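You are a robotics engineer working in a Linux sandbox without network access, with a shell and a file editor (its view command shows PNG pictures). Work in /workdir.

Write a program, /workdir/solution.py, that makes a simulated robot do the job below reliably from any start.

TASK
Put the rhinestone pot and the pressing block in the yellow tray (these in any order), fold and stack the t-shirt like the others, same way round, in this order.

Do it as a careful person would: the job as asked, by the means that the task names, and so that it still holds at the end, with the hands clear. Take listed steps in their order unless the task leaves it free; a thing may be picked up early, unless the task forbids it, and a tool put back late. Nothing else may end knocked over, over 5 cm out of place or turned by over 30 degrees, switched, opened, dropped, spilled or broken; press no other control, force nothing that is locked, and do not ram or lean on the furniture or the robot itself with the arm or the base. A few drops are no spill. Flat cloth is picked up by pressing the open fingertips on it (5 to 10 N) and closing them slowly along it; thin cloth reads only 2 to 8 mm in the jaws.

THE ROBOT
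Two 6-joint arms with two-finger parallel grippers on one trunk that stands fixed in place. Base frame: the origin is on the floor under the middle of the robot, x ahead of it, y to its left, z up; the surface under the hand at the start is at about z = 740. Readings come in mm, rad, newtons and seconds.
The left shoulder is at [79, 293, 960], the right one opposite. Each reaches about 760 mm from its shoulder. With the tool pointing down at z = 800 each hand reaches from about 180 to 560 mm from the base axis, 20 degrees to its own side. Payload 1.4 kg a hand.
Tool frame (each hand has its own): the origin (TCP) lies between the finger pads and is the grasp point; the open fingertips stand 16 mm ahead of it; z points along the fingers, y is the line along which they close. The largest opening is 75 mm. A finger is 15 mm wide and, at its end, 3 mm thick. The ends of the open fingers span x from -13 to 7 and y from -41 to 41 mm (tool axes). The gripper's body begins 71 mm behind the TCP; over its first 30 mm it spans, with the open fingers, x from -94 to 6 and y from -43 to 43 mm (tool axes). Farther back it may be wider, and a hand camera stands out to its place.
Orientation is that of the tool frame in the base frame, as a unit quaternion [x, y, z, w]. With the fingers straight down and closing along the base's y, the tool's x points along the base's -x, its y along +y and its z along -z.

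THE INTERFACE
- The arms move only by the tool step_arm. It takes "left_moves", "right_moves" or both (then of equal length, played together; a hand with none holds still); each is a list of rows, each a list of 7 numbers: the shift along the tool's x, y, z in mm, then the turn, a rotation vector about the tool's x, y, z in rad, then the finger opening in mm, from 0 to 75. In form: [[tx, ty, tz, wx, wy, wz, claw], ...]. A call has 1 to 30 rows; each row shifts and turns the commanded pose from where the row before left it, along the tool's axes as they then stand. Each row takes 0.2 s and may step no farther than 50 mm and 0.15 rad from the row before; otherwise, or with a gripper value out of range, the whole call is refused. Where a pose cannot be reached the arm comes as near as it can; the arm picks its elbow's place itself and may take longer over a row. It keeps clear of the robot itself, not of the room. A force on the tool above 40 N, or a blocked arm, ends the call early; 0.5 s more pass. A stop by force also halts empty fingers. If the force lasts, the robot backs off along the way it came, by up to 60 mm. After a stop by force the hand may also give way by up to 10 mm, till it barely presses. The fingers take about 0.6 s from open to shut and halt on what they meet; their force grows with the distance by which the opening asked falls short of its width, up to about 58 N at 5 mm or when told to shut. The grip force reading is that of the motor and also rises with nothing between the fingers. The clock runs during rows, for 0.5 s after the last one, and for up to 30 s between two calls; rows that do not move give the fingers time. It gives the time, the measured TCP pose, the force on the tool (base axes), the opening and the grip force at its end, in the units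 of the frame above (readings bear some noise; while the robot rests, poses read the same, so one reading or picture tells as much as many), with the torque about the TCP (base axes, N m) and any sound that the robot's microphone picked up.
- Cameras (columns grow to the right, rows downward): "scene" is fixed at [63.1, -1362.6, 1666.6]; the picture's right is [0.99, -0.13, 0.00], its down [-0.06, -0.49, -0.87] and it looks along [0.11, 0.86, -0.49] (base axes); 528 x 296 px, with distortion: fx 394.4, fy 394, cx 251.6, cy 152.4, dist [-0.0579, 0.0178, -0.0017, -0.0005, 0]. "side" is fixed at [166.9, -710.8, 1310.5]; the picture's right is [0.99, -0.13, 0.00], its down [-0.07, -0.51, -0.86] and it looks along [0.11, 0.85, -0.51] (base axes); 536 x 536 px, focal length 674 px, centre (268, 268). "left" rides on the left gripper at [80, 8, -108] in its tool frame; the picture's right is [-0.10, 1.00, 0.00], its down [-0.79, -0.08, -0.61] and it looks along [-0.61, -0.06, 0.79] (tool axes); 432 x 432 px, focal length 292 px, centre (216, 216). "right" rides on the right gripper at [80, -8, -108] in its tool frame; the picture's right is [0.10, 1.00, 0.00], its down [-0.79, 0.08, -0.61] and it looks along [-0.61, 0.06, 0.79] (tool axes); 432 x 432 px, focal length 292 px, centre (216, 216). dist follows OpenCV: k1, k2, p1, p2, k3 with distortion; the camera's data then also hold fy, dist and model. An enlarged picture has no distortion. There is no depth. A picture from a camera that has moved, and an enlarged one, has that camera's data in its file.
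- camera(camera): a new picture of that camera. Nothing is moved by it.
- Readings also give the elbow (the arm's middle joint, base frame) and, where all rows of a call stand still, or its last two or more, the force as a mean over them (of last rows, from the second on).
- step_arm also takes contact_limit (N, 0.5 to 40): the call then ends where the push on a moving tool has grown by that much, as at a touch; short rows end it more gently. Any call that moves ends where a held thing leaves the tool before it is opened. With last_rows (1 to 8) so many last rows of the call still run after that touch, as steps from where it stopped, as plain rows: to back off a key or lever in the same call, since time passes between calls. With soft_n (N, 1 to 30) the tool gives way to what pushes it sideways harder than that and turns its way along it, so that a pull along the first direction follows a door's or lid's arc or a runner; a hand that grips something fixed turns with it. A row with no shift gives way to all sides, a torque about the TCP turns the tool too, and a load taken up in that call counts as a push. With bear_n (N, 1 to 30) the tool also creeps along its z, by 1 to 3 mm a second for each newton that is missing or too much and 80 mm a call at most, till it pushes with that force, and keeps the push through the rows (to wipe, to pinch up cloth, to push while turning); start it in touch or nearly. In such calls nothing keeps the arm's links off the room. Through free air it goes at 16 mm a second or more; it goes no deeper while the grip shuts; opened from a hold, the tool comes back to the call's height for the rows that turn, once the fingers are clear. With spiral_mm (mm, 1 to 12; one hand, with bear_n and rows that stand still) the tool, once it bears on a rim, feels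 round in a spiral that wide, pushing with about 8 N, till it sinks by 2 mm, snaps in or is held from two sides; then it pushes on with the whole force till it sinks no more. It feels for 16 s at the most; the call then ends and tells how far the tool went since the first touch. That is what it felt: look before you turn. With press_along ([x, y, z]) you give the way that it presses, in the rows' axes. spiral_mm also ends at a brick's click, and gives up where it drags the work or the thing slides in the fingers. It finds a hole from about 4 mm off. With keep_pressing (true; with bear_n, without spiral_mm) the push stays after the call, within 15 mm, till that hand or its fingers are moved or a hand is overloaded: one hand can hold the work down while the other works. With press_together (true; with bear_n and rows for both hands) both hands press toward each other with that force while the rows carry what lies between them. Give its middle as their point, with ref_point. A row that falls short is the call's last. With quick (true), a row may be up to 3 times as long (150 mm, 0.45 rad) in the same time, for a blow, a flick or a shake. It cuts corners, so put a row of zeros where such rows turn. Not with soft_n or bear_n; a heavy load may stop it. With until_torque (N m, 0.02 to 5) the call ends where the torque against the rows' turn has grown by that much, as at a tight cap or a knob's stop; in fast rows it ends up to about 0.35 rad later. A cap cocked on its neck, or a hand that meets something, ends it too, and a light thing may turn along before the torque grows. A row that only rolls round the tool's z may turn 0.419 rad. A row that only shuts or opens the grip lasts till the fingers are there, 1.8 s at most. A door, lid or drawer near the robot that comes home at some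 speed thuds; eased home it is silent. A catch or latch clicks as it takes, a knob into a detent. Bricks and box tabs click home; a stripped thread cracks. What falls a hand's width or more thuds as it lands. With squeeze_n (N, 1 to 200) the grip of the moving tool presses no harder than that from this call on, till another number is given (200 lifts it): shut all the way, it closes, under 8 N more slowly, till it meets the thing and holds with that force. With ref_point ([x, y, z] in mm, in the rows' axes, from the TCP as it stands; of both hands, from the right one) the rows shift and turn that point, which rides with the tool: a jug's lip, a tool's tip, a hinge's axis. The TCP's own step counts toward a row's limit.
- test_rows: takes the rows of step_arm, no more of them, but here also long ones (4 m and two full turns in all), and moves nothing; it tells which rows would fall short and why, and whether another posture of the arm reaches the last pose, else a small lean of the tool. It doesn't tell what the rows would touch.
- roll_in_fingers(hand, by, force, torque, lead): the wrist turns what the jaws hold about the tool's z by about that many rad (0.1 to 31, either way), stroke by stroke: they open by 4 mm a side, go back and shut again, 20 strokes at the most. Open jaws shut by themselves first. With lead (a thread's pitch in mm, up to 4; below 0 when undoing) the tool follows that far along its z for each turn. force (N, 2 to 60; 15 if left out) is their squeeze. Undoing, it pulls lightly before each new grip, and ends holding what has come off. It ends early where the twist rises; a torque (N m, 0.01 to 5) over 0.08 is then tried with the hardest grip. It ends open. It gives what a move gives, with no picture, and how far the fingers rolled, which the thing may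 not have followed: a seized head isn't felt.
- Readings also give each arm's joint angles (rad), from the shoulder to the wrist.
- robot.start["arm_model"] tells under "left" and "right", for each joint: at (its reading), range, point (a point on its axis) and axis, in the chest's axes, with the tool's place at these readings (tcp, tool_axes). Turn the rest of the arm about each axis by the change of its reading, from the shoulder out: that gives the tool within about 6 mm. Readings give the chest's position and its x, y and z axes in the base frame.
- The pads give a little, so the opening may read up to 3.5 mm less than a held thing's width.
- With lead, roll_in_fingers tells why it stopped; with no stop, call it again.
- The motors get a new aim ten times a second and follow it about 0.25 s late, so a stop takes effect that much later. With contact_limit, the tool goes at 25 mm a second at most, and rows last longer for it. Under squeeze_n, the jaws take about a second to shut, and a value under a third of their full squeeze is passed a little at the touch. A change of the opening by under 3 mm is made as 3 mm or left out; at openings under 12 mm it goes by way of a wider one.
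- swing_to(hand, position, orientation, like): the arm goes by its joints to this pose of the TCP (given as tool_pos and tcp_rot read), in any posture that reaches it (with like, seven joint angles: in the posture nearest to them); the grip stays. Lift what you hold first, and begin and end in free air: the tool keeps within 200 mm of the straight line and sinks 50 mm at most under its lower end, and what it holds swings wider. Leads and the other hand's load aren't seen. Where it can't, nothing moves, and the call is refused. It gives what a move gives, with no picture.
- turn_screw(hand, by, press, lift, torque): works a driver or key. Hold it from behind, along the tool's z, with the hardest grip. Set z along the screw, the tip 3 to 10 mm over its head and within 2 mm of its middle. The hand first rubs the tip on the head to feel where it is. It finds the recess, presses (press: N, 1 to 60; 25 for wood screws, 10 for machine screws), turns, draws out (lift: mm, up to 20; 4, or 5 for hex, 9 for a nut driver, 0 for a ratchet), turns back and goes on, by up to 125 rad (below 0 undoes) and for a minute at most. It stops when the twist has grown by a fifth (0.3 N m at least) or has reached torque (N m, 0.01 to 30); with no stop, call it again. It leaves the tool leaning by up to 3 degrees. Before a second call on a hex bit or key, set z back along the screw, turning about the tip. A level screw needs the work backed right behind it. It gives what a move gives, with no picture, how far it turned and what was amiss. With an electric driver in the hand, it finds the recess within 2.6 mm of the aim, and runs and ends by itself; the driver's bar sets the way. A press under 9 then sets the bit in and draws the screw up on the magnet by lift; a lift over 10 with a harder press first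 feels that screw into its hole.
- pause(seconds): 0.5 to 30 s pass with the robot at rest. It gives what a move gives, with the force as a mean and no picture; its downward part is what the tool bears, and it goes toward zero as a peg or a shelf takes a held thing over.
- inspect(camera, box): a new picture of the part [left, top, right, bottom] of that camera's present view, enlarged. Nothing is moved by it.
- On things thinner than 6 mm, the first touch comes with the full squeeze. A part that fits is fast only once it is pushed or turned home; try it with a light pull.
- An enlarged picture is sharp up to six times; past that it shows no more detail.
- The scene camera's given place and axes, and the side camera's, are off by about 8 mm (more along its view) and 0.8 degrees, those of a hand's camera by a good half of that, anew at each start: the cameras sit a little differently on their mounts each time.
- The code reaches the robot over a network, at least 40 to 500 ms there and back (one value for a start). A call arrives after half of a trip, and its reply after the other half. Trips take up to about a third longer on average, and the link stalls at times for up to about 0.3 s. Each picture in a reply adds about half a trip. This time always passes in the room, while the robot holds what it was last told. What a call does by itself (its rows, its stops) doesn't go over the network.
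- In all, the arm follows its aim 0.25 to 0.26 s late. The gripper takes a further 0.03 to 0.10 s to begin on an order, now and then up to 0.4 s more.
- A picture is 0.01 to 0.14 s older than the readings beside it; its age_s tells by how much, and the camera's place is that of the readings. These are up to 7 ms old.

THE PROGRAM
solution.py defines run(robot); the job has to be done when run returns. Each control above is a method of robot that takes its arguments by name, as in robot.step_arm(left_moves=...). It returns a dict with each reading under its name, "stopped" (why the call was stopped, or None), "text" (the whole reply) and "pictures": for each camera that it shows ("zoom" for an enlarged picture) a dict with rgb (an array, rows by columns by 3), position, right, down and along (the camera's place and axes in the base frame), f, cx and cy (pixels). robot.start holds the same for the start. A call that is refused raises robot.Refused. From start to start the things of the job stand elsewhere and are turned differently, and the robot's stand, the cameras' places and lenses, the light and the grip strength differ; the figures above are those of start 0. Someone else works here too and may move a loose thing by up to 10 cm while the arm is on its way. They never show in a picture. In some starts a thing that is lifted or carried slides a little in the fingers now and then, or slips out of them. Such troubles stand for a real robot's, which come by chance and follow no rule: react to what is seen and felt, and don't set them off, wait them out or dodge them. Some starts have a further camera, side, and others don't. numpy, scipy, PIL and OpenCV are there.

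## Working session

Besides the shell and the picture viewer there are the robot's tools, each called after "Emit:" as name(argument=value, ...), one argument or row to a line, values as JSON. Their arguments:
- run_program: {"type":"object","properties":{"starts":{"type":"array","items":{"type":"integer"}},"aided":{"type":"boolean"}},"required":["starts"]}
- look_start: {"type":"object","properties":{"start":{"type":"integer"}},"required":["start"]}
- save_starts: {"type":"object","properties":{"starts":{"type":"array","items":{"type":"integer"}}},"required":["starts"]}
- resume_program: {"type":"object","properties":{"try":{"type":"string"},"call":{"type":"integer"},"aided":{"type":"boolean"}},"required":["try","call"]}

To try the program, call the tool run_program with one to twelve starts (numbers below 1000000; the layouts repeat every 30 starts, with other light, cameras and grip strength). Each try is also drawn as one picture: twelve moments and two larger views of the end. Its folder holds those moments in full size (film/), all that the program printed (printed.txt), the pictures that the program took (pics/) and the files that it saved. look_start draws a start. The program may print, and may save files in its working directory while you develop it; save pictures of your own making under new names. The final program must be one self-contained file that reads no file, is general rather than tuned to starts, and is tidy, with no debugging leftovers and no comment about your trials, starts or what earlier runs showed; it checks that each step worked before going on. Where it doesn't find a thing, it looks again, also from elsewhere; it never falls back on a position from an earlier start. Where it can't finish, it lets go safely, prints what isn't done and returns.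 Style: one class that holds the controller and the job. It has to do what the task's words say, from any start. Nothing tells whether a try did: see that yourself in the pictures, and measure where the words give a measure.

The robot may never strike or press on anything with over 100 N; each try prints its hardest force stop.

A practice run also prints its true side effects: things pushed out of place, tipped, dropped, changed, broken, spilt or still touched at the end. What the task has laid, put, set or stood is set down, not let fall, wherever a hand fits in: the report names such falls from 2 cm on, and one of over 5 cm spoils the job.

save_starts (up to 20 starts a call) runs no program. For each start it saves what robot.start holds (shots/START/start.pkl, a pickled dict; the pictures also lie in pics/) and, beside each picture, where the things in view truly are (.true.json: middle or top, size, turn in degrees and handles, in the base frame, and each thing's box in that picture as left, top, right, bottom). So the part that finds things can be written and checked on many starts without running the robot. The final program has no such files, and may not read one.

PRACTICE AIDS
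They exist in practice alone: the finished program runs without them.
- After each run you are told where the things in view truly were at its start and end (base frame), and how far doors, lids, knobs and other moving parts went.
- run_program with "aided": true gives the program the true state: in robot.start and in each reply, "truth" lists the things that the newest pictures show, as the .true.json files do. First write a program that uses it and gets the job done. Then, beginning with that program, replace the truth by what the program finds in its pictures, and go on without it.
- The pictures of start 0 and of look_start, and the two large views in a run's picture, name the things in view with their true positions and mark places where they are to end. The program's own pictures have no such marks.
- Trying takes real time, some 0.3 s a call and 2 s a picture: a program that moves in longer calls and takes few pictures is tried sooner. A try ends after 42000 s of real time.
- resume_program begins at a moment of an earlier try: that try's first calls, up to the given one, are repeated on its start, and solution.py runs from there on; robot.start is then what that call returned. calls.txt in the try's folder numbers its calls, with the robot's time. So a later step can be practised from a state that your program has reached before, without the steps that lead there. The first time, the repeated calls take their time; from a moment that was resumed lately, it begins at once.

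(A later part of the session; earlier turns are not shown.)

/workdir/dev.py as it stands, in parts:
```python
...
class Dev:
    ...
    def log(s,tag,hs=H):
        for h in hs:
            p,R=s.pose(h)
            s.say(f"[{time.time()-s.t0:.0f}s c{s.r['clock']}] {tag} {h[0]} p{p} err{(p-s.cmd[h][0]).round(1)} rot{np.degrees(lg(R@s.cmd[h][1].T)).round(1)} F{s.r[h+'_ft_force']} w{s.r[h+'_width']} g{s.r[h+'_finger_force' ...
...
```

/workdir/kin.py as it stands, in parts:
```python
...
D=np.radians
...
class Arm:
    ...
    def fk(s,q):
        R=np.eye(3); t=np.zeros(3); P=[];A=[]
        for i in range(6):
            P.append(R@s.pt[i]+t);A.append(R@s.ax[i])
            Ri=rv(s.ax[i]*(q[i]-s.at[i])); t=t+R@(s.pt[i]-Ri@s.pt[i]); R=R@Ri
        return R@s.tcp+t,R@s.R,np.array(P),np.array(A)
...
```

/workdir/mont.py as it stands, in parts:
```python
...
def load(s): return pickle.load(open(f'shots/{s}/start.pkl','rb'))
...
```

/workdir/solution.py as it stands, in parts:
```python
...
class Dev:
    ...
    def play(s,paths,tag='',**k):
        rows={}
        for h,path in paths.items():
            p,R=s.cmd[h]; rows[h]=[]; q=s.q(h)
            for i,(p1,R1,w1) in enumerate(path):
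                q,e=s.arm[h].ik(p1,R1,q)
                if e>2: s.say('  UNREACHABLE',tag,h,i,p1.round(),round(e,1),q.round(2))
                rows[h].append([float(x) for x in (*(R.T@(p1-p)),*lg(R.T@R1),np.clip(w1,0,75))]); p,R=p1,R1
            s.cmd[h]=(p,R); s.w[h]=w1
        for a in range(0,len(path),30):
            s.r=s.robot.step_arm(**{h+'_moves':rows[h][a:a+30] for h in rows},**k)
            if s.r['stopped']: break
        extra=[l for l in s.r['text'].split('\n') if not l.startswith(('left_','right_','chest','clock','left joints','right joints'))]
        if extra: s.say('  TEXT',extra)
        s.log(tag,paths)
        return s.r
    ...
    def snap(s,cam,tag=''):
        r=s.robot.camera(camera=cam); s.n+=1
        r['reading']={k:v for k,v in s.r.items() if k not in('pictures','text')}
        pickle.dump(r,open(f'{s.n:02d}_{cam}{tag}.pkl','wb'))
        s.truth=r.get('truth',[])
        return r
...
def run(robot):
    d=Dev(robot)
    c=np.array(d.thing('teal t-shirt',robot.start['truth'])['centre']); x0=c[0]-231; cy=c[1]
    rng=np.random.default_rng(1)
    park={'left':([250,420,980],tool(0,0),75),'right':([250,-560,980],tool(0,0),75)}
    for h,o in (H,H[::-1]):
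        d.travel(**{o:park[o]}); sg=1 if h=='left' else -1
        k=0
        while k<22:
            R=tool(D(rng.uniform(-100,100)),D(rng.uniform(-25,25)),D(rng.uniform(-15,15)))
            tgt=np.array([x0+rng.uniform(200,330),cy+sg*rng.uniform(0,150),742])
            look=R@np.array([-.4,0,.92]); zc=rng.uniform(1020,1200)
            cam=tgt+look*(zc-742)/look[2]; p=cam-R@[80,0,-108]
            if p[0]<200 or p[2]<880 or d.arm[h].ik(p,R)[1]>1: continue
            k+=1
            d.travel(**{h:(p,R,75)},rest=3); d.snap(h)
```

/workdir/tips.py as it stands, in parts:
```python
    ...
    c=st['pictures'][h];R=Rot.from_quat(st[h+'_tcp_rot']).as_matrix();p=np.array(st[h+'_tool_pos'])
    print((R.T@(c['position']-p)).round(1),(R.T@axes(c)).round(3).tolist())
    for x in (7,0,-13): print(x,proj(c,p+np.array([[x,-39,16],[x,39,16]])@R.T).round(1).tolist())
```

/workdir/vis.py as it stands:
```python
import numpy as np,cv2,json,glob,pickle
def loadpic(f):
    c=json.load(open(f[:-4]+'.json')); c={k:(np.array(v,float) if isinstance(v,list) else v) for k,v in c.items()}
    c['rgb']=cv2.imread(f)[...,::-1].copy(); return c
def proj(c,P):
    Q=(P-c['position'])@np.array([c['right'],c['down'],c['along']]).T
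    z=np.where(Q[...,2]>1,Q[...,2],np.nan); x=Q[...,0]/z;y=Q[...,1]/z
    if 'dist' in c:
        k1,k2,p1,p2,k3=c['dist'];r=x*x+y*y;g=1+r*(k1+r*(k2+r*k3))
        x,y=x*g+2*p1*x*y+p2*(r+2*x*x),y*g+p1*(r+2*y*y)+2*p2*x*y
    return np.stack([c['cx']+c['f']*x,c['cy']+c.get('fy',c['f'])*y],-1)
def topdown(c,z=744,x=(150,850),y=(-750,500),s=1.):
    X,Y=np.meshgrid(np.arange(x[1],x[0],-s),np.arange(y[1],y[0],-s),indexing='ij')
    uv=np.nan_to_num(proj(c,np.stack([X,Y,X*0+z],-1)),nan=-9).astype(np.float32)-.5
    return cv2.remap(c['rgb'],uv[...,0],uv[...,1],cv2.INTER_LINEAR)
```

View /workdir/v.png

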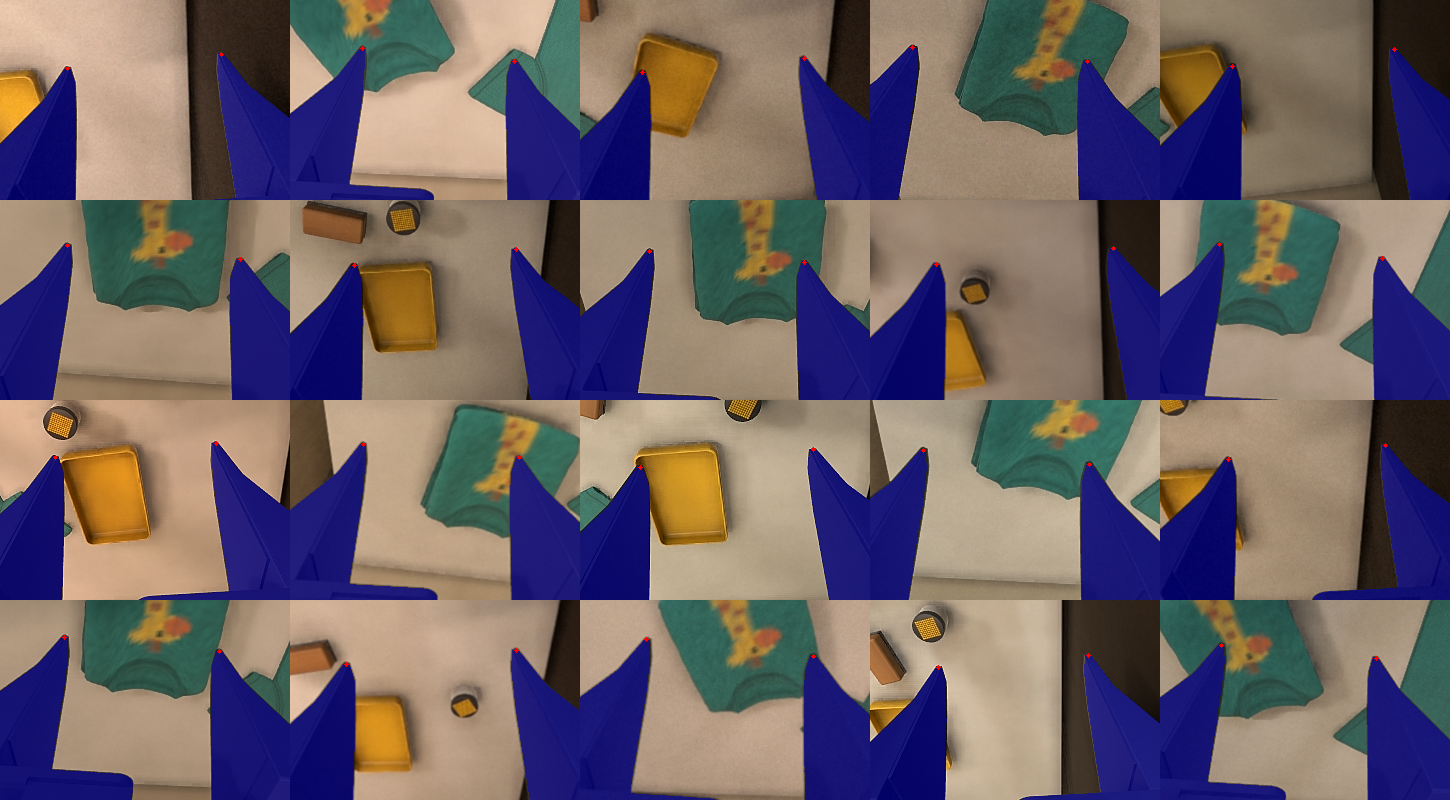

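```bash
cd /workdir; cat > kp.py <<'E'
from cal import *
import re
for s in (2,3,10,16):
  st=pickle.load(open(f'shots/{s}/start.pkl','rb'))
  L=[l for l in open(f'runs/006_start{s}/log.txt')]
  for h in ('left','right'):
    a=Arm(st['arm_model'][h]);E=[];T=[];Dr=[];last=None;fe=[]
    for f in sorted(glob.glob(f'runs/006_start{s}/*{h}.pkl')):
        r=pickle.load(open(f,'rb'))['reading'];q=np.array(r[h+'_joint angles'])[J]
        l=[l for l in L if f"c{r['clock']}]" in l][0]
        err=np.array(re.search(r'err\[(.*?)\]',l)[1].split(),float);rot=D(np.array(re.search(r'rot\[(.*?)\]',l)[1].split(),float))
        p,R,P,A=a.fk(q);Jm=np.vstack([np.cross(A,p-P).T,A.T]);fe.append(np.linalg.norm(p-r[h+'_tool_pos']))
        e=-np.linalg.solve(Jm,np.r_[err,rot]);t=Jm.T@np.r_[np.array(r[h+'_ft_force'])/1000,r[h+'_moment']]
        if last is not None: E.append(e);T.append(t);Dr.append(q-last)
        last=q
    E,T,Dr=map(np.array,(E,T,Dr));S=np.sign(Dr)
    print(s,h,'fk',max(fe).round(1),'kp',(-(E*T).sum(0)/(E*E).sum(0)).round(0),'lag mrad',(1000*(E*S).mean(0)).round(0),'mean',(1000*(E-S*(E*S).mean(0)).mean(0)).round(0),'sd',(1000*(E-S*(E*S).mean(0)).std(0)).round(0))
E
python3 kp.py
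```

```text
2 left fk 0.7 kp [ 13. -17.  26. -10.  -3.   4.] lag mrad [ 4. 14. 16. 10. 14. 10.] mean [-2.  1. -6.  5. -1. -1.] sd [ 4. 12. 11.  9.  3.  3.]
2 right fk 0.6 kp [ 12. -14.  22. -17.  -1.   2.] lag mrad [ 3. 16. 15. 10. 12. 11.] mean [ -2.   4. -11.   3.  -1.  -0.] sd [ 4.  8. 12. 10.  3.  3.]
3 left fk 0.7 kp [18. -5. 26. -5. -0.  1.] lag mrad [ 3. 16. 15. 11. 12.  9.] mean [ 1. -1.  0. -1.  1.  0.] sd [ 2. 10.  9.  5.  3.  2.]
3 right fk 0.7 kp [  2. -11.  23. -10.  -0.   2.] lag mrad [ 3. 13. 14. 13.  9. 12.] mean [ 1.  2. -6.  2. -1. -0.] sd [ 4. 10.  7.  6.  3.  3.]
10 left fk 0.7 kp [  5.  -8.  27. -12.   2.   2.] lag mrad [ 4. 14. 15. 11. 13. 12.] mean [-0. -2.  1. -2.  0.  2.] sd [ 5. 11.  9.  5.  3.  4.]
10 right fk 0.7 kp [ -2. -13.  31. -10.   2.   3.] lag mrad [ 4. 15. 12. 10. 13. 11.] mean [ 2.  2. -2. -3. -1.  1.] sd [3. 8. 8. 4. 3. 3.]
16 left fk 0.7 kp [ -4. -10.  27.   4.   1.   2.] lag mrad [ 2. 17. 19.  9. 11. 13.] mean [ 0. -1. -4. -2. -1.  1.] sd [3. 6. 6. 7. 5. 2.]
16 right fk 0.8 kp [ 20. -10.  27. -15.  -3.   3.] lag mrad [ 5. 13. 13.  9. 14.  9.] mean [-0.  2. -1. -1. -1.  0.] sd [3. 6. 9. 7. 3. 3.]
```

```bash
cd /workdir; cat > core.py <<'E'
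import cv2
import numpy as np
from numpy import radians as rad
from scipy.optimize import least_squares
from scipy.spatial import cKDTree
from scipy.spatial.transform import Rotation

HANDS = ("left", "right")
SIDE = {"left": 1, "right": -1}
OTHER = {"left": "right", "right": "left"}
JOINTS = [0, 1, 3, 4, 5, 6]
UP = np.array([0.0, 0.0, 1.0])
TABLE = 740.0
TIP = 16.0
LAG = np.array([0.004, 0.014, 0.014, 0.010, 0.012, 0.011])
STIFFNESS = np.array([80.0, 80.0, 80.0, 10.0, 10.0, 10.0])
FINGERTIPS = np.array([[4.5, -39.3, 16.0], [4.5, 39.3, 16.0]])
HALF_SHIRT = np.array([(0, 167), (262, 167), (247, 206), (337, 262), (347, 257), (382, 198),
                       (409, 142), (440, 66), (452, 54), (441, 35), (436, 15)], float)
SHIRT = np.vstack([HALF_SHIRT, HALF_SHIRT[::-1] * [1, -1]])


def rot(vector):
    return cv2.Rodrigues(np.asarray(vector, float))[0]


def rotvec(matrix):
    return Rotation.from_matrix(matrix).as_rotvec()


def norm(vector):
    return float(np.linalg.norm(vector))


def heading(angle):
    return np.array([np.cos(angle), np.sin(angle), 0.0])


def wrap(angle, period=2 * np.pi):
    return (angle + period / 2) % period - period / 2


def tool(yaw=0.0, tilt=0.0, roll=0.0):
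    """Fingers down and rolled, then leant by tilt so that they point toward the bearing yaw."""
    return rot(yaw * UP) @ rot([0, -tilt, 0]) @ rot(roll * UP) @ np.diag([-1.0, 1.0, -1.0])


def placed(points, pose):
    """Plane points given in the frame pose = (x, y, angle), in the base frame."""
    return np.asarray(points, float) @ rot(pose[2] * UP)[:2, :2].T + pose[:2]


def local(points, pose):
    return (np.asarray(points, float)[..., :2] - pose[:2]) @ rot(pose[2] * UP)[:2, :2]


def outline_points(polygon):
    """Points a millimetre apart along a clockwise polygon, with their outward normals."""
    points, normals = [], []
    for a, b in zip(polygon, np.roll(polygon, -1, 0)):
        n = int(norm(b - a)) + 1
        points.append(a + (b - a) * ((np.arange(n) + 0.5) / n)[:, None])
        normals.append(np.tile([a[1] - b[1], b[0] - a[0]], (n, 1)) / norm(b - a))
    return np.vstack(points), np.vstack(normals)


def project(view, points):
    q = (points - view["position"]) @ view["axes"]
    depth = np.where(q[..., 2:] > 1, q[..., 2:], np.nan)
    return view["centre"] + view["f"] * q[..., :2] / depth


def ground(view, pixels, z):
    rays = np.c_[(pixels - view["centre"]) / view["f"], np.ones(len(pixels))] @ view["axes"].T
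    return view["position"] + rays * ((z - view["position"][2]) / np.minimum(rays[:, 2], -1e-3))[:, None]


def tealness(rgb):
    return (rgb[..., 1] - rgb[..., 0]) / (rgb[..., 1] + rgb[..., 0] + 12)


class Core:
    def __init__(self, robot):
        self.robot = robot
        self.now = robot.start
        self.model, self.error, self.aim, self.goal, self.joints, self.drag, self.width = ({} for _ in range(7))
        self.hidden = {}
        for hand in HANDS:
            self.load_model(hand, robot.start["arm_model"][hand])
            self.error[hand] = np.zeros(12)
            self.width[hand] = min(75.0, self.now[hand + "_width"])
            self.resync(hand)

    # ---- kinematics

    def load_model(self, hand, model):
        chest = np.array(self.now["chest position"])
        axes = np.array(model["axis"])[JOINTS]
        limits = np.array(model["range"])[JOINTS] + [0.03, -0.03]
        limits[2, 0] = 0.4
        self.model[hand] = dict(
            at=np.array(model["at"])[JOINTS], limits=limits, points=np.array(model["point"])[JOINTS] + chest,
            axes=axes / np.linalg.norm(axes, axis=1)[:, None], tcp=np.array(model["tcp"]) + chest,
            tool=Rotation.from_matrix(np.array(model["tool_axes"]).T).as_matrix())

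    def forward(self, hand, q):
        """TCP, tool axes, joint places and joint axes at the angles q."""
        m = self.model[hand]
        turn, shift, points, axes = np.eye(3), np.zeros(3), [], []
        for point, axis, angle in zip(m["points"], m["axes"], q - m["at"]):
            points.append(turn @ point + shift)
            axes.append(turn @ axis)
            turn = turn @ rot(axis * angle)
            shift = points[-1] - turn @ point
        return turn @ m["tcp"] + shift, turn @ m["tool"], np.array(points), np.array(axes)

    def solve(self, hand, p, axes, seed=None):
        """Joint readings that truly put the tool at this pose, and by how much they miss it."""
        m, offset = self.model[hand], self.error[hand][:6]
        q = (self.joints[hand] if seed is None else seed).copy()
        for _ in range(40):
            here, turned, points, spins = self.forward(hand, q + offset)
            miss = np.r_[p - here, 200 * rotvec(axes @ turned.T)]
            jac = np.vstack([np.cross(spins, here - points).T, 200 * spins.T])
            step = np.linalg.solve(jac.T @ jac + 50 * np.eye(6), jac.T @ miss)
            new = np.clip(q + step * 0.4 / max(0.4, np.abs(step).max()), *m["limits"].T)
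            if norm(miss) < 0.2 or norm(new - q) < 2e-4:
                break
            q = new
        return q, norm(miss)

    def reaches(self, hand, p, axes):
        return self.solve(hand, p, axes, self.model[hand]["at"])[1] < 1

    def read_joints(self, hand):
        return np.array(self.now[hand + "_joint angles"])[JOINTS]

    def pose(self, hand):
        return self.forward(hand, self.read_joints(hand) + self.error[hand][:6])[:2]

    def force(self, hand):
        return np.array(self.now.get(hand + "_mean force", self.now[hand + "_ft_force"]))

    def resync(self, hand):
        self.joints[hand] = self.read_joints(hand)
        self.aim[hand] = self.forward(hand, self.joints[hand])[:2]
        self.goal[hand] = self.pose(hand)
        self.drag[hand] = np.zeros(6)

    # ---- moving

    def send(self, tracks, **options):
        """Play (joints, opening, push) samples, with joint friction and give fed forward."""
        poses = {}
        for hand, track in tracks.items():
            poses[hand] = [(*self.aim[hand], self.width[hand])]
            for q, width, push in track:
                self.drag[hand] = np.clip(self.drag[hand] + (q - self.joints[hand]) / 0.006, -1, 1)
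                self.joints[hand] = q
                p, axes, points, spins = self.forward(hand, q)
                torque = np.cross(spins, p + TIP * axes[:, 2] - points) @ (-push * UP) / 1000
                aim = q + LAG * self.drag[hand] + torque / STIFFNESS
                limits = self.model[hand]["limits"] + [-0.025, 0.025]
                poses[hand].append((*self.forward(hand, np.clip(aim, *limits.T))[:2], width))
            self.aim[hand], self.width[hand] = poses[hand][-1][:2], poses[hand][-1][2]
            self.goal[hand] = self.forward(hand, self.joints[hand] + self.error[hand][:6])[:2]
        rows = {hand: [] for hand in tracks}
        for i in range(len(next(iter(tracks.values())))):
            legs = {hand: (path[i], path[i + 1]) for hand, path in poses.items()}
            parts = 1 + int(max(max(norm(b[0] - a[0]) / 49, norm(rotvec(a[1].T @ b[1])) / 0.147)
                                for a, b in legs.values()))
            for hand, (a, b) in legs.items():
                turn = rotvec(a[1].T @ b[1]) / parts
                for k in range(parts):
                    shift = (a[1] @ rot(turn * k)).T @ (b[0] - a[0]) / parts
                    rows[hand].append([float(x) for x in (*shift, *turn, np.clip(b[2], 0, 75))])
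        for first in range(0, len(next(iter(rows.values()))), 30):
            self.now = self.robot.step_arm(**{hand + "_moves": rows[hand][first:first + 30] for hand in rows}, **options)
            if self.now["stopped"] or "short" in self.now["text"]:
                for hand in rows:
                    self.resync(hand)
                return False
        return True

    def follow(self, paths, **options):
        """Run along (place, axes, opening, push) samples, one per row."""
        tracks = {}
        for hand, path in paths.items():
            q, tracks[hand] = self.joints[hand], []
            for p, axes, width, push in path:
                q, miss = self.solve(hand, p, axes, q)
                if miss > 3: self.say('   MISS', hand, np.round(p), round(miss), q.round(2))
                tracks[hand].append((q, width, push))
        return self.send(tracks, **options)

    def line(self, targets, step=30.0, rows=1, rest=0, push=(0.0, 0.0), **options):
        """Straight lines to (place, axes, opening); None keeps a part as it is."""
        ends = {}
        for hand, target in targets.items():
            start = (*self.goal[hand], self.width[hand])
            end = [a if b is None else b for a, b in zip(start, target)]
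            ends[hand] = start, end
            rows = max(rows, int(norm(end[0] - start[0]) / step) + 1, int(norm(rotvec(start[1].T @ end[1])) / 0.11) + 1)
        shares = np.r_[np.arange(1, rows + 1) / rows, np.ones(rest)]
        return self.follow({
            hand: [(a[0] + (b[0] - a[0]) * t, a[1] @ rot(rotvec(a[1].T @ b[1]) * t), a[2] + (b[2] - a[2]) * t,
                    push[0] + (push[1] - push[0]) * t) for t in shares] for hand, (a, b) in ends.items()}, **options)

    def travel(self, targets, rest=2, **options):
        """Move through free air by the joints."""
        ends, rows = {}, 1
        for hand, (p, axes, width) in targets.items():
            q, miss = self.solve(hand, np.array(p, float), axes, self.model[hand]["at"])
            if miss > 3: self.say('   MISS goal', hand, np.round(p), round(miss), q.round(2))
            ends[hand] = q, self.width[hand] if width is None else width
            rows = max(rows, int(np.abs(q - self.joints[hand]).max() / 0.12) + 1, int(norm(p - self.goal[hand][0]) / 42) + 1)
        shares = np.r_[np.arange(1, rows + 1) / rows, np.ones(rest)]
        return self.send({hand: [(self.joints[hand] + (q - self.joints[hand]) * t, width, 0.0) for t in shares]
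                          for hand, (q, width) in ends.items()}, **options)

    # ---- seeing

    def look(self, hand):
        return self.view(hand, self.robot.camera(camera=hand)["pictures"][hand])

    def view(self, hand, picture):
        """A hand camera's picture with the camera's place in the tool frame, as it is read."""
        p = np.array(self.now[hand + "_tool_pos"])
        axes = Rotation.from_quat(self.now[hand + "_tcp_rot"]).as_matrix()
        view = dict(hand=hand, q=self.read_joints(hand), f=picture["f"],
                    rgb=cv2.GaussianBlur(picture["rgb"].astype(np.float32), (0, 0), 0.8),
                    centre=np.array([picture["cx"], picture["cy"]]) - 0.5,
                    mount=axes.T @ (picture["position"] - p),
                    mount_axes=axes.T @ np.array([picture[k] for k in ("right", "down", "along")]).T)
        return self.locate(view, self.error[hand])

    def mounted(self, view, error):
        return dict(view, position=view["mount"] + view["mount_axes"] @ error[6:9],
                    axes=view["mount_axes"] @ rot(error[9:]))

    def locate(self, view, error):
        p, axes = self.forward(view["hand"], view["q"] + error[:6])[:2]
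        view = self.mounted(view, error)
        return dict(view, position=p + axes @ view["position"], axes=axes @ view["axes"])

    def find_fingers(self, views):
        """The pixels that the open gripper hides in every view, and its two fingertips."""
        score = np.max([np.maximum(v["rgb"].max(-1) / (0.62 * np.percentile(v["rgb"][..., 1], 90)),
                                   tealness(v["rgb"]) / 0.1) for v in views], 0)
        mask = cv2.morphologyEx((score < 1).astype(np.uint8), cv2.MORPH_OPEN, np.ones((2, 2)))
        mask[:150] = 0
        labels = cv2.connectedComponents(mask)[1]
        tips = []
        for left, right in ((90, 216), (216, 340)):
            count = np.bincount(labels[260:300, left:right].ravel())
            count[0] = 0
            ys, xs = np.nonzero(labels[:300, left:right] == count.argmax())
            tips.append((xs[ys < ys.min() + 4].mean() + left, ys.min()))
        return cv2.dilate(mask, np.ones((7, 7))) > 0, np.array(tips)

    def cloth_edges(self, view):
        """Pixels where cloth ends against the table, and pixels just outside them."""
        rgb = view["rgb"]
        mask = cv2.morphologyEx((tealness(rgb) > 0.09).astype(np.uint8), cv2.MORPH_OPEN, np.ones((3, 3)))
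        found = [np.zeros((0, 4))]
        for contour in cv2.findContours(mask, cv2.RETR_EXTERNAL, cv2.CHAIN_APPROX_NONE)[0]:
            if len(contour) > 60:
                c = contour[:, 0].astype(float)
                along = np.roll(c, -3, 0) - np.roll(c, 3, 0)
                out = along[:, ::-1] * [-1, 1] / (np.linalg.norm(along, axis=1)[:, None] + 1e-9)
                probe = np.round(c + 5 * out).astype(int)
                inside = (probe >= 0).all(1) & (probe < mask.shape[::-1]).all(1)
                c, out, (x, y) = c[inside], out[inside], probe[inside].T
                free = ~self.hidden[view["hand"]][y, x] & (rgb[y, x, 0] > 0.7 * np.median(rgb[..., 1][mask > 0]))
                found.append(np.c_[c + 0.6 * out, c + 2 * out][free])
        return np.split(np.vstack(found), 2, axis=1)

    def cloth_map(self, views, z, cell):
        """Top view of the table: +1 where the views show cloth, -1 where they don't, 0 where unseen."""
        xs, ys = np.arange(100, 900, cell), np.arange(-800, 600, cell)
        grid = np.stack([*np.meshgrid(xs, ys, indexing="ij"), np.full((len(xs), len(ys)), z)], -1)
        total, count = 0, 0
        for view in views:
            vote = np.where(tealness(view["rgb"]) > 0.1, 1, -1) * ~self.hidden[view["hand"]]
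            pixels = np.nan_to_num(project(view, grid), nan=-9).astype(np.float32)
            vote = cv2.remap(vote.astype(np.float32), pixels, None, cv2.INTER_NEAREST)
            total, count = total + vote, count + np.abs(vote)
        return (total / np.maximum(count, 1)).astype(np.float32), np.array([xs[0], ys[0]])

    def match(self, views, polygon, angles, z=TABLE + 3, near=None, radius=1e4, cell=5.0):
        """The pose at which the polygon best covers the cloth seen, and how well (1 at best)."""
        seen, corner = self.cloth_map(views, z, cell)
        middle = (polygon.min(0) + polygon.max(0)) / 2
        half = int(np.linalg.norm(polygon - middle, axis=1).max() / cell) + 8
        best = (-np.inf, None)
        for angle in angles:
            shape = np.zeros((2 * half + 1,) * 2, np.uint8)
            corners = placed(polygon - middle, np.array([0, 0, angle])) / cell + half
            cv2.fillPoly(shape, [np.round(corners[:, ::-1] * 16).astype(np.int32)], 1, shift=4)
            kernel = 2.0 * shape - cv2.dilate(shape, np.ones((9, 9)))
            score = cv2.filter2D(seen, -1, kernel.astype(np.float32), borderType=cv2.BORDER_CONSTANT)
            score /= np.abs(kernel).sum()
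            places = np.stack(np.indices(score.shape), -1) * cell + corner
            if near is not None:
                score[np.linalg.norm(places - near, axis=-1) > radius] = -1
            at = np.unravel_index(score.argmax(), score.shape)
            if score[at] > best[0]:
                best = score[at], np.r_[placed(-middle, np.r_[places[at], angle]), angle]
        return best[1], float(best[0])

    def calibrate(self, views, tips, shirt):
        """Fit joint offsets, camera mounts and the shirt's pose to its outline in all views."""
        points, normals = outline_points(SHIRT)
        tree = cKDTree(np.c_[points, 30 * normals])
        edges = [[e[::max(1, len(e) // 90)] for e in self.cloth_edges(v)] for v in views]
        spread = np.r_[rad([0.7, 0.8, 1.2, 2.5, 2.0, 3.0]), 3, 3, 8, rad([0.5, 0.5, 0.5])]
        spread = np.r_[spread, spread, 60, 60, 0.15]

        def unpack(x):
            x = x * spread
            errors = dict(left=x[:12], right=x[12:24])
            return errors, shirt + x[24:], [self.locate(v, errors[v["hand"]]) for v in views]

        def pair(x, gate):
            _, pose, located = unpack(x)
            pairs = []
            for view, (edge, outside) in zip(located, edges):
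                a, b = (local(ground(view, e, TABLE + 3), pose) for e in (edge, outside))
                distance, index = tree.query(np.c_[a, 30 * (b - a) / np.linalg.norm(b - a, axis=1)[:, None]])
                pairs.append((edge[distance < gate], index[distance < gate]))
            return pairs

        def misfit(x, pairs):
            errors, pose, located = unpack(x)
            gaps = []
            for view, (edge, index) in zip(located, pairs):
                seen = ground(view, edge, TABLE + 3)
                gap = ((local(seen, pose) - points[index]) * normals[index]).sum(1)
                gaps.append(gap * view["f"] / np.linalg.norm(seen - view["position"], axis=1))
            return np.concatenate(gaps), errors

        def residual(x, pairs, scale):
            gaps, errors = misfit(x, pairs)
            parts = [x, np.sign(gaps) * np.sqrt(np.log1p((gaps / scale) ** 2)) * 0.6]
            for hand in tips:
                view = self.mounted(next(v for v in views if v["hand"] == hand), errors[hand])
                parts.append((project(view, FINGERTIPS) - tips[hand]).ravel() / 1.2)
            return np.concatenate(parts)

        x = np.zeros(27)
        for gate, scale in ((70, 15), (50, 10), (35, 6), (25, 3), (18, 2), (15, 1.5)):
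            pairs = pair(x, gate)
            x = least_squares(residual, x, args=(pairs, scale), max_nfev=5).x
        self.error, pose, _ = unpack(x)
        for hand in HANDS:
            self.goal[hand] = self.forward(hand, self.joints[hand] + self.error[hand][:6])[:2]
        return pose, float(np.median(np.abs(misfit(x, pairs)[0])))

    def viewpoint(self, hand, target, yaw, height=1130.0):
        """A pose from which the hand's camera has the table point target ahead of the fingers."""
        for z in np.arange(height, 940, -20.0):
            for tilt in rad([0, 8, 16, 24]):
                axes = tool(yaw, tilt)
                sight = axes @ [-0.36, 0, 0.93]
                p = np.r_[target, TABLE] + sight * (z - TABLE) / sight[2] - axes @ [80, 0, -108]
                if p[0] > 215 and self.reaches(hand, p, axes):
                    return p, axes, 75.0
        return None

    def parked(self, hand):
        return np.array([260.0, 400.0 * SIDE[hand] - 50, 960.0]), tool(), 75.0

    def survey(self):
        views = [self.view(hand, self.robot.start["pictures"][hand]) for hand in HANDS]
        self.travel({"left": ([300, 200, 1000], tool(rad(-25)), 75), "right": ([300, -300, 1000], tool(rad(15)), 75)})
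        views += [self.look(hand) for hand in HANDS]
        for hand in HANDS:
            self.hidden[hand] = self.find_fingers([v for v in views if v["hand"] == hand])[0]
        shirt, score = self.match(views, SHIRT, rad(np.arange(-30, 31, 5)))
        self.say('coarse', shirt.round(2), score)
        for hand in HANDS:
            s = SIDE[hand]
            self.travel({OTHER[hand]: self.parked(OTHER[hand])}, rest=0)
            for spot, yaw, height in (((250, 170), 15, 1130), ((150, 120), -75, 1050), ((330, 60), -35, 1100), ((290, 190), -20, 980)):
                pose = self.viewpoint(hand, placed(np.array(spot) * [1, s], shirt), rad(yaw * s), height)
                if pose is not None:
                    self.travel({hand: pose})
                    views.append(self.look(hand))
                else: self.say('no view', hand, spot)
        tips = {}
        for hand in HANDS:
            self.hidden[hand], tips[hand] = self.find_fingers([v for v in views if v["hand"] == hand])
        self.shirt, fit = self.calibrate(views, tips, shirt)
        self.say('shirt', self.shirt.round(3), 'fit', round(fit, 2))
        self.views = [self.locate(v, self.error[v["hand"]]) for v in views]
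E
cat > dev.py <<'E'


import time,pickle,os,re
class DevMixin:
    def __init__(s,robot):
        s.t0=time.time(); s.f=open('log.txt','w'); s.n=0; s.truth=robot.start.get('truth',[]); s.calls=0
        super().__init__(robot)
    def say(s,*a): print(*a,file=s.f,flush=True)
    def send(s,tracks,**k):
        import inspect
        names=[f.function for f in inspect.stack()[1:6] if f.function not in('follow','line','travel','send','run','<module>')]
        goal={h:s.forward(h,t[-1][0]+s.error[h][:6])[:2] for h,t in tracks.items()}
        ok=super().send(tracks,**k)
        extra=[l for l in s.now['text'].split('\n') if not l.startswith(('left_','right_','chest','clock','left joints','right joints'))]
        if extra: s.say('   TEXT',extra)
        for h in tracks:
            p,R=s.pose(h)
            s.say(f"[{time.time()-s.t0:.0f}s c{s.now['clock']}] {names[0] if names else ''} {h[0]} p{p.round(0)} err{(p-goal[h][0]).round(0)} rot{np.degrees(rotvec(R@goal[h][1].T)).round(0)} F{s.force(h).round(1)} w{s.now[h+'_width']} g{s.now[h+'_finger_force']} {s.now['stopped'] or ''}".replace('. ',' ').replace('.]',']'))
        return ok
    def look(s,hand):
        r=s.robot.camera(camera=hand); s.truth=r.get('truth',s.truth); s.n+=1
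        v=s.view(hand,r['pictures'][hand])
        pickle.dump(dict(v,rgb=r['pictures'][hand]['rgb'],truth=s.truth,now={k:x for k,x in s.now.items() if k not in('pictures','text','arm_model')}),open(f'v{s.n:02d}_{hand}.pkl','wb'))
        s.dump()
        return v
    def dump(s):
        pickle.dump({k:v for k,v in s.__dict__.items() if k in ('model','error','hidden','shirt','pile')},open('state.pkl','wb'))
    def thing(s,name):
        for x in s.truth:
            if x['name']==name and 'centre' in x: return x
    def shot(s,tag,cam=None,at=None,r=330):
        for c in ([cam] if cam else ['side']):
            pic=s.robot.start['pictures'].get(c) or s.robot.start['pictures']['scene']
            P=np.r_[at if at is not None else placed([230,0],s.shirt),780]
            q=(P-pic['position'])@np.array([pic['right'],pic['down'],pic['along']]).T
            u=np.array([pic['cx'],pic['cy']])+pic['f']*q[:2]/q[2]; k=pic['f']*r/q[2]; H,W=pic['rgb'].shape[:2]
            box=[int(max(0,u[0]-k)),int(max(0,u[1]-k)),int(min(W,u[0]+k)),int(min(H,u[1]+k))]
            try: rep=s.robot.inspect(camera=c,box=box)
            except Exception as e: s.say('shot',e); return
            s.truth=rep.get('truth',s.truth); s.n+=1
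            cv2.imwrite(f's{s.n:02d}_{tag}.png',rep['pictures']['zoom']['rgb'][...,::-1])
            t=s.thing('teal t-shirt')
            if t: s.say('  TRUTH',tag,t['centre'],[[int(v) for v in c] for c in t['own_corners']],t.get('neck'),'top',t['top_z'],'open',t['lies_open'])
E
cat > t.py <<'E'
class X(DevMixin,Core): pass
def run(robot):
    d=X(robot); d.say(os.getcwd())
    d.survey(); d.dump()
    c=np.array(d.thing('teal t-shirt')['centre']); x0=c[0]-231; cy=c[1]
    d.say('true',x0,cy, 'diff',(d.shirt-[x0,cy,0]).round(3))
    for h in HANDS: d.say(h,np.degrees(d.error[h][:6]).round(1),d.error[h][6:9].round(1),np.degrees(d.error[h][9:]).round(1))
    d.travel({'left':d.parked('left')})
    data=[]
    for p,R in (([x0+50,cy-215,0],tool(0,0)),([x0+200,cy-215,0],tool(0,rad(25))),([x0+50,cy-215,0],tool(rad(80),0))):
        p=np.array(p,float)-TIP*R[:,2]; 
        d.travel({'right':(p+[0,0,TABLE+90],R,20)})
        d.line({'right':(p+[0,0,TABLE+10],R,20)},step=20,rest=1)
        for f0,f1 in ((0,3),(3,6),(6,10),(10,14)):
            d.line({'right':(p+[0,0,TABLE],R,20)},rows=3,rest=3,push=(f0,f1))
            q=d.read_joints('right'); qa=Core.solve(d,'right',*d.aim['right'])[0]+d.error['right'][:6]
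            P,_,pts,sp=d.forward('right',q)
            t=np.cross(sp,P-pts)@d.force('right')/1000+sp@np.array(d.now['right_moment'])
            d.say('    tipz',(d.pose('right')[0]+TIP*d.pose('right')[1][:,2]).round(1),'dq',((qa-q)*1000).round(0),'tau',t.round(2))
        d.line({'right':(p+[0,0,TABLE+90],R,20)},step=20)
E
cat core.py dev.py t.py > solution.py
```

```text
(no output)
```

Emit:
run_program(
  starts=[2,3,7,10],
  aided=true,
)

```text
start 2: the program ran to its end; ended at 82 s after 43 calls; force stops 0; side effects: none; picture: runs/007_start2/film.png
truly, at the start (base frame, mm): rhinestone pot middle [457.0, 309.0, 756.0], turned -174.0 degrees; yellow tray top [587.0, 218.0, 744.0], turned -90.0 degrees; pressing block middle [384.0, 151.0, 753.0], turned 147.0 degrees; teal t-shirt middle [543.0, -120.0, 742.0], its own corners (two of the hem, then the upper outer ends) [[312.0, -287.0, 742.0], [312.0, 46.0, 742.0], [658.0, 132.0, 743.0], [658.0, -372.0, 743.0]], the middle of its top edge [746.0, -120.0, 742.0], 100% lying open; yellow tray middle [587.0, 218.0, 752.0], turned -90.0 degrees
truly, at the end (base frame, mm): rhinestone pot middle [457.0, 309.0, 756.0], turned -174.0 degrees; yellow tray top [587.0, 218.0, 744.0], turned -90.0 degrees; pressing block middle [384.0, 151.0, 753.0], turned 147.0 degrees; teal t-shirt middle [543.0, -120.0, 742.0], its own corners (two of the hem, then the upper outer ends) [[312.0, -287.0, 742.0], [312.0, 46.0, 742.0], [658.0, 132.0, 743.0], [658.0, -372.0, 743.0]], the middle of its top edge [746.0, -120.0, 742.0], 100% lying open; folded teal t-shirt middle [494.0, -527.0, 771.0], turned -97.0 degrees; folded teal t-shirt middle [503.0, -542.0, 750.0], turned -100.0 degrees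; yellow tray middle [587.0, 218.0, 752.0], turned -90.0 degrees

start 3: the program ran to its end; ended at 83 s after 43 calls; force stops 0; side effects: none; picture: runs/007_start3/film.png
truly, at the start (base frame, mm): rhinestone pot middle [350.0, 287.0, 756.0], turned -122.0 degrees; yellow tray top [487.0, 318.0, 744.0], turned -90.0 degrees; pressing block middle [293.0, 425.0, 753.0], turned -49.0 degrees; teal t-shirt middle [443.0, -20.0, 742.0], its own corners (two of the hem, then the upper outer ends) [[212.0, -187.0, 742.0], [212.0, 146.0, 742.0], [558.0, 232.0, 743.0], [558.0, -272.0, 743.0]], the middle of its top edge [646.0, -20.0, 742.0], 100% lying open; yellow tray middle [487.0, 318.0, 752.0], turned -90.0 degrees
truly, at the end (base frame, mm): rhinestone pot middle [350.0, 287.0, 756.0], turned -122.0 degrees; yellow tray top [487.0, 318.0, 744.0], turned -90.0 degrees; pressing block middle [293.0, 425.0, 753.0], turned -49.0 degrees; teal t-shirt middle [443.0, -20.0, 742.0], its own corners (two of the hem, then the upper outer ends) [[212.0, -187.0, 742.0], [212.0, 146.0, 742.0], [558.0, 232.0, 743.0], [558.0, -272.0, 743.0]], the middle of its top edge [646.0, -20.0, 742.0], 100% lying open; yellow tray middle [487.0, 318.0, 752.0], turned -90.0 degrees; folded teal t-shirt middle [509.0, -414.0, 771.0], turned -96.0 degrees

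start 7: the program ran to its end; ended at 73 s after 43 calls; force stops 0; side effects: none; picture: runs/007_start7/film.png
truly, at the start (base frame, mm): rhinestone pot middle [365.0, 263.0, 756.0], turned 100.0 degrees; yellow tray top [587.0, 168.0, 744.0], turned -90.0 degrees; pressing block middle [417.0, 172.0, 753.0], turned 12.0 degrees; teal t-shirt middle [543.0, -170.0, 742.0], its own corners (two of the hem, then the upper outer ends) [[312.0, -337.0, 742.0], [312.0, -4.0, 742.0], [658.0, 82.0, 743.0], [658.0, -422.0, 743.0]], the middle of its top edge [746.0, -170.0, 742.0], 100% lying open; yellow tray middle [587.0, 168.0, 752.0], turned -90.0 degrees
truly, at the end (base frame, mm): rhinestone pot middle [365.0, 263.0, 756.0], turned 100.0 degrees; yellow tray top [587.0, 168.0, 744.0], turned -90.0 degrees; pressing block middle [417.0, 172.0, 753.0], turned 12.0 degrees; teal t-shirt middle [543.0, -170.0, 742.0], its own corners (two of the hem, then the upper outer ends) [[312.0, -337.0, 742.0], [312.0, -4.0, 742.0], [658.0, 82.0, 743.0], [658.0, -422.0, 743.0]], the middle of its top edge [746.0, -170.0, 742.0], 100% lying open; folded teal t-shirt middle [474.0, -576.0, 771.0], turned -68.0 degrees; folded teal t-shirt middle [487.0, -578.0, 750.0], turned -71.0 degrees; yellow tray middle [587.0, 168.0, 752.0], turned -90.0 degrees

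start 10: the program ran to its end; ended at 72 s after 43 calls; force stops 0; side effects: none; picture: runs/007_start10/film.png
truly, at the start (base frame, mm): rhinestone pot middle [259.0, 252.0, 756.0], turned -107.0 degrees; yellow tray top [487.0, 218.0, 744.0], turned -90.0 degrees; pressing block middle [323.0, 155.0, 753.0], turned 10.0 degrees; teal t-shirt middle [443.0, -120.0, 742.0], its own corners (two of the hem, then the upper outer ends) [[212.0, -287.0, 742.0], [212.0, 46.0, 742.0], [558.0, 132.0, 743.0], [558.0, -372.0, 743.0]], the middle of its top edge [646.0, -120.0, 742.0], 100% lying open; yellow tray middle [487.0, 218.0, 752.0], turned -90.0 degrees
truly, at the end (base frame, mm): rhinestone pot middle [259.0, 252.0, 756.0], turned -107.0 degrees; yellow tray top [487.0, 218.0, 744.0], turned -90.0 degrees; pressing block middle [323.0, 155.0, 753.0], turned 10.0 degrees; teal t-shirt middle [443.0, -120.0, 742.0], its own corners (two of the hem, then the upper outer ends) [[212.0, -287.0, 742.0], [212.0, 46.0, 742.0], [558.0, 132.0, 743.0], [558.0, -372.0, 743.0]], the middle of its top edge [646.0, -120.0, 742.0], 100% lying open; yellow tray middle [487.0, 218.0, 752.0], turned -90.0 degrees
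```

```bash
cd /workdir; cat runs/007_start2/log.txt | cut -c1-160; grep -h -E "coarse|^shirt|true|^left|^right|no view|MISS|TEXT" runs/007_start{3,7,10}/log.txt;  grep -h -A1 -E "run r" runs/007_start{3,7,10}/log.txt | grep tipz | cut -c1-32 | paste - - - - 
```

```text
/workdir/runs/007_start2
[2s c2.7] survey l p[300 201 999] err[ 0  1 -1] rot[-0  0  0] F[-0.1  0  -0.6] w75.0 g0.1 
[2s c2.7] survey r p[ 302 -303 1000] err[ 2 -3  0] rot[-0 -0  0] F[1.5 0.1 0.6] w75.0 g0.0 
coarse [ 339. -130.    0.] 0.7864437699317932
[4s c5.3] survey r p[ 259 -450  960] err[-1 -0 -0] rot[-1  1 -1] F[-0.1 -0.3  0.9] w75.0 g0.2 
[5s c8.6] survey l p[ 381  -18 1004] err[-0 -2  0] rot[-0 -0 -0] F[-1.9  1.8 -1.1] w75.0 g0.0 
[8s c13.3] survey l p[454 114 961] err[-1  0 -7] rot[ 1  1 -0] F[ 2.2 -1.3  0.6] w75.0 g0.1 
[10s c16.2] survey l p[ 467   71 1036] err[-1  1  3] rot[-0 -1 -0] F[-2.7  1.6 -1.6] w75.0 g0.1 
[12s c18.7] survey l p[509 102 914] err[-3 -0 -0] rot[ 0  0 -0] F[0.2 0  0.6] w75.0 g0.1 
[14s c21.8] survey l p[263 351 959] err[ 3  1 -1] rot[ 0 -0 -0] F[ 0.8 -0.6  0.5] w75.0 g0.1 
[15s c24.6] survey r p[ 409 -253 1050] err[ 3 -2  2] rot[-0 -0  0] F[-1.3 -0.2 -1 ] w75.0 g0.1 
[18s c29.0] survey r p[ 479 -288  944] err[0 1 2] rot[ 0 -0  0] F[-2.7 -0.2 -1 ] w75.0 g0.0 
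[21s c32.6] survey r p[ 469 -328 1029] err[ 0  2 -5] rot[-0  1  0] F[ 1.5 -0.4  0.9] w75.0 g0.1 
[22s c35.1] survey r p[ 556 -345  902] err[-2  1  4] rot[-0 -0  0] F[-2.8  0.2 -0.9] w75.0 g0.1 
shirt [ 3.01429e+02 -1.22012e+02  3.00000e-03] fit 0.68
true 312.0 -120.0 diff [-1.0571e+01 -2.0120e+00  3.0000e-03]
left [ 1.   0.7 -1.5  4.   1.9 -3.1] [-5.5 -3.2 11.1] [-0.1  0.1  0.5]
right [ 0.1  0.4 -0.7  3.   0.2 -3. ] [ 1.5  0.1 -0.4] [-0.7  0.1  0.1]
[26s c38.4] _run_code l p[260 349 958] err[ 0 -1 -2] rot[-0  0 -0] F[ 1.3 -0.1  0.5] w75.0 g0.1 
[28s c41.4] _run_code r p[ 362 -334  842] err[-0  1 -4] rot[0 1 0] F[ 1.1 -0.4 -0.4] w20.2 g0.2 
[29s c43.2] _run_code r p[ 362 -335  766] err[-0  0 -0] rot[ 0  0 -0] F[0.2 0.2 0 ] w20.2 g0.0 
[30s c45.2] _run_code r p[ 360 -334  756] err[-2  1  0] rot[-0  1 -0] F[0.4 0.3 6.3] w20.2 g0.1 
    tipz [ 359.9 -334.2  740.5] dq [ -4.  25.  20. -29.  10.   8.] tau [ 0.12 -1.91 -1.03  0.13  0.02 -0.01]
[32s c47.1] _run_code r p[ 360 -334  756] err[-2  1 -0] rot[-0  1 -0] F[0.1 0.5 9.2] w20.2 g0.1 
    tipz [ 360.  -334.2  739.8] dq [ -4.  34.  26. -37.  10.   8.] tau [ 0.24 -2.77 -1.39  0.23  0.01 -0.05]
[33s c49.1] _run_code r p[ 359 -335  756] err[-3  0 -0] rot[-0  1 -0] F[ 0.4  0.5 12.6] w20.2 g0.0 
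    tipz [ 359.1 -334.7  739.5] dq [ -2.  48.  31. -49.   9.   8.] tau [ 0.21 -3.73 -1.92  0.35  0.06 -0.02]
[34s c51.0] _run_code r p[ 360 -334  755] err[-2  1 -1] rot[-0  1  0] F[ 1.4  0.7 16.7] w20.1 g0.1 
    tipz [ 359.7 -333.5  739.1] dq [ -6.  62.  38. -59.   8.   8.] tau [ 0.35 -5.14 -2.92  0.24  0.06 -0.05]
[35s c53.0] _run_code r p[ 366 -335  844] err[ 4  0 -2] rot[-0 -1 -0] F[ 0.6  0.2 -0.7] w20.2 g0.0 
[36s c55.0] _run_code r p[ 503 -333  844] err[-2  2 -0] rot[ 0  0 -0] F[-1.3 -0.1 -0 ] w20.2 g0.0 
[37s c56.8] _run_code r p[ 504 -333  765] err[-1  2  0] rot[ 0  1 -0] F[ 0  -0.3 -0.2] w20.2 g0.0 
[38s c58.7] _run_code r p[ 502 -333  757] err[-4  2  3] rot[ 0  1 -0] F[-1.1 -0.5  6.4] w20.2 g0.2 
    tipz [ 508.2 -332.4  742.6] dq [  1.  39.  26. -13.  -7.   1.] tau [-0.29 -2.52 -1.2  -0.15  0.16 -0.05]
[40s c60.7] _run_code r p[ 501 -333  756] err[-4  2  1] rot[ 0  1 -0] F[-1.2 -0.3 11.5] w20.2 g0.1 
    tipz [ 507.4 -332.7  741.3] dq [ 1. 54. 34. 13. -8.  1.] tau [-0.21 -4.71 -2.49 -0.5   0.18 -0.07]
[41s c62.6] _run_code r p[ 501 -332  755] err[-5  3  1] rot[ 0  1 -0] F[-0.9 -0.4 14.6] w20.2 g0.1 
    tipz [ 507.  -332.3  740.5] dq [-1. 74. 48. 45. -9.  0.] tau [-0.2  -6.09 -3.39 -0.75  0.17 -0.09]
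[42s c64.6] _run_code r p[ 500 -334  755] err[-5  1  0] rot[ 0  1 -0] F[-0.2 -0.1 16.7] w20.2 g0.5 
    tipz [ 506.2 -333.6  739.9] dq [ 1. 95. 62. 74. -8.  2.] tau [-0.02 -7.09 -4.16 -1.02  0.09 -0.08]
[43s c66.7] _run_code r p[ 508 -332  841] err[ 3  3 -3] rot[ 0 -1 -0] F[-0.4  0.6 -0.3] w20.2 g0.1 
[45s c70.3] _run_code r p[ 361 -336  844] err[-0 -1 -2] rot[ 0  1 -0] F[ 1.4 -0.3 -0.2] w20.2 g0.1 
[46s c72.1] _run_code r p[ 360 -334  767] err[-2  1  1] rot[0 1 0] F[-0.2 -0.6  0.8] w20.2 g0.0 
[47s c74.0] _run_code r p[ 356 -334  757] err[-6  1  1] rot[-0  1  0] F[-0.3  0.4  5.7] w20.2 g0.0 
    tipz [ 355.7 -334.3  740.7] dq [  0.  29.  15. -30.  -2.  -6.] tau [ 0.09 -1.57 -0.78  0.07  0.18  0.02]
[48s c76.0] _run_code r p[ 356 -333  756] err[-6  2  0] rot[-0  1  1] F[-0.8  0.1  8 ] w20.2 g0.0 
    tipz [ 355.3 -333.4  740. ] dq [ -2.  38.  21. -29. -13.  -5.] tau [-0.01 -2.16 -0.97  0.15  0.33  0.04]
[50s c77.9] _run_code r p[ 356 -333  755] err[-6  2 -1] rot[0 1 1] F[-0.8  0.3 11.9] w20.2 g0.0 
    tipz [ 355.4 -333.2  739.4] dq [ -2.  50.  29. -27. -28.  -4.] tau [ 0.03 -3.28 -1.57  0.16  0.46  0.06]
[51s c79.9] _run_code r p[ 355 -334  755] err[-7  1 -1] rot[0 1 0] F[-0.6  0.4 15.9] w20.2 g0.0 
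    tipz [ 355.1 -333.8  739.2] dq [  0.  64.  37. -26. -45.  -4.] tau [ 0.1  -4.51 -2.33  0.07  0.63  0.03]
[52s c81.8] _run_code r p[ 366 -334  845] err[ 4  1 -1] rot[-0 -1  1] F[ 0.9 -0.4 -0.3] w20.2 g0.0 
coarse [204. -25.   0.] 0.7441135048866272
shirt [ 2.10458e+02 -1.55460e+01  3.80000e-02] fit 0.68
true 212.0 -20.0 diff [-1.542  4.454  0.038]
left [-1.4  0.4 -0.8  2.9  1.5 -1.3] [ 3.1  1.4 -1.7] [-0.3  0.3  0.3]
right [ 2.8 -0.2 -0.4 -1.9  2.  -0.5] [-2.2  0.8 -7.5] [-0.6 -0.2 -0.1]
coarse [ 309. -170.    0.] 0.7683485150337219
shirt [ 3.11836e+02 -1.71480e+02 -4.00000e-03] fit 0.57
true 312.0 -170.0 diff [-0.164 -1.48  -0.004]
left [ 0.7  0.8 -1.4  1.1  1.9  2.1] [  1.8  -3.7 -11.5] [-0.2  0.1  0.1]
right [-0.1  0.2 -0.9  1.   1.3  1.6] [ 3.2 -0.2 -7.4] [-0.6  0.  -0. ]
coarse [ 194. -120.    0.] 0.8262816667556763
shirt [ 2.21161e+02 -1.20181e+02  4.00000e-03] fit 0.56
true 212.0 -120.0 diff [ 9.161e+00 -1.810e-01  4.000e-03]
left [ 0.2  1.  -1.9 -0.2  1.6 -1.2] [-3.6 -3.5 -0.4] [-0.3  0.1  0.4]
right [ 0.7 -0.4 -0.2 -1.9  1.7  2.7] [-3.4 -0.8  8.1] [-0.2 -0.2  0. ]
```

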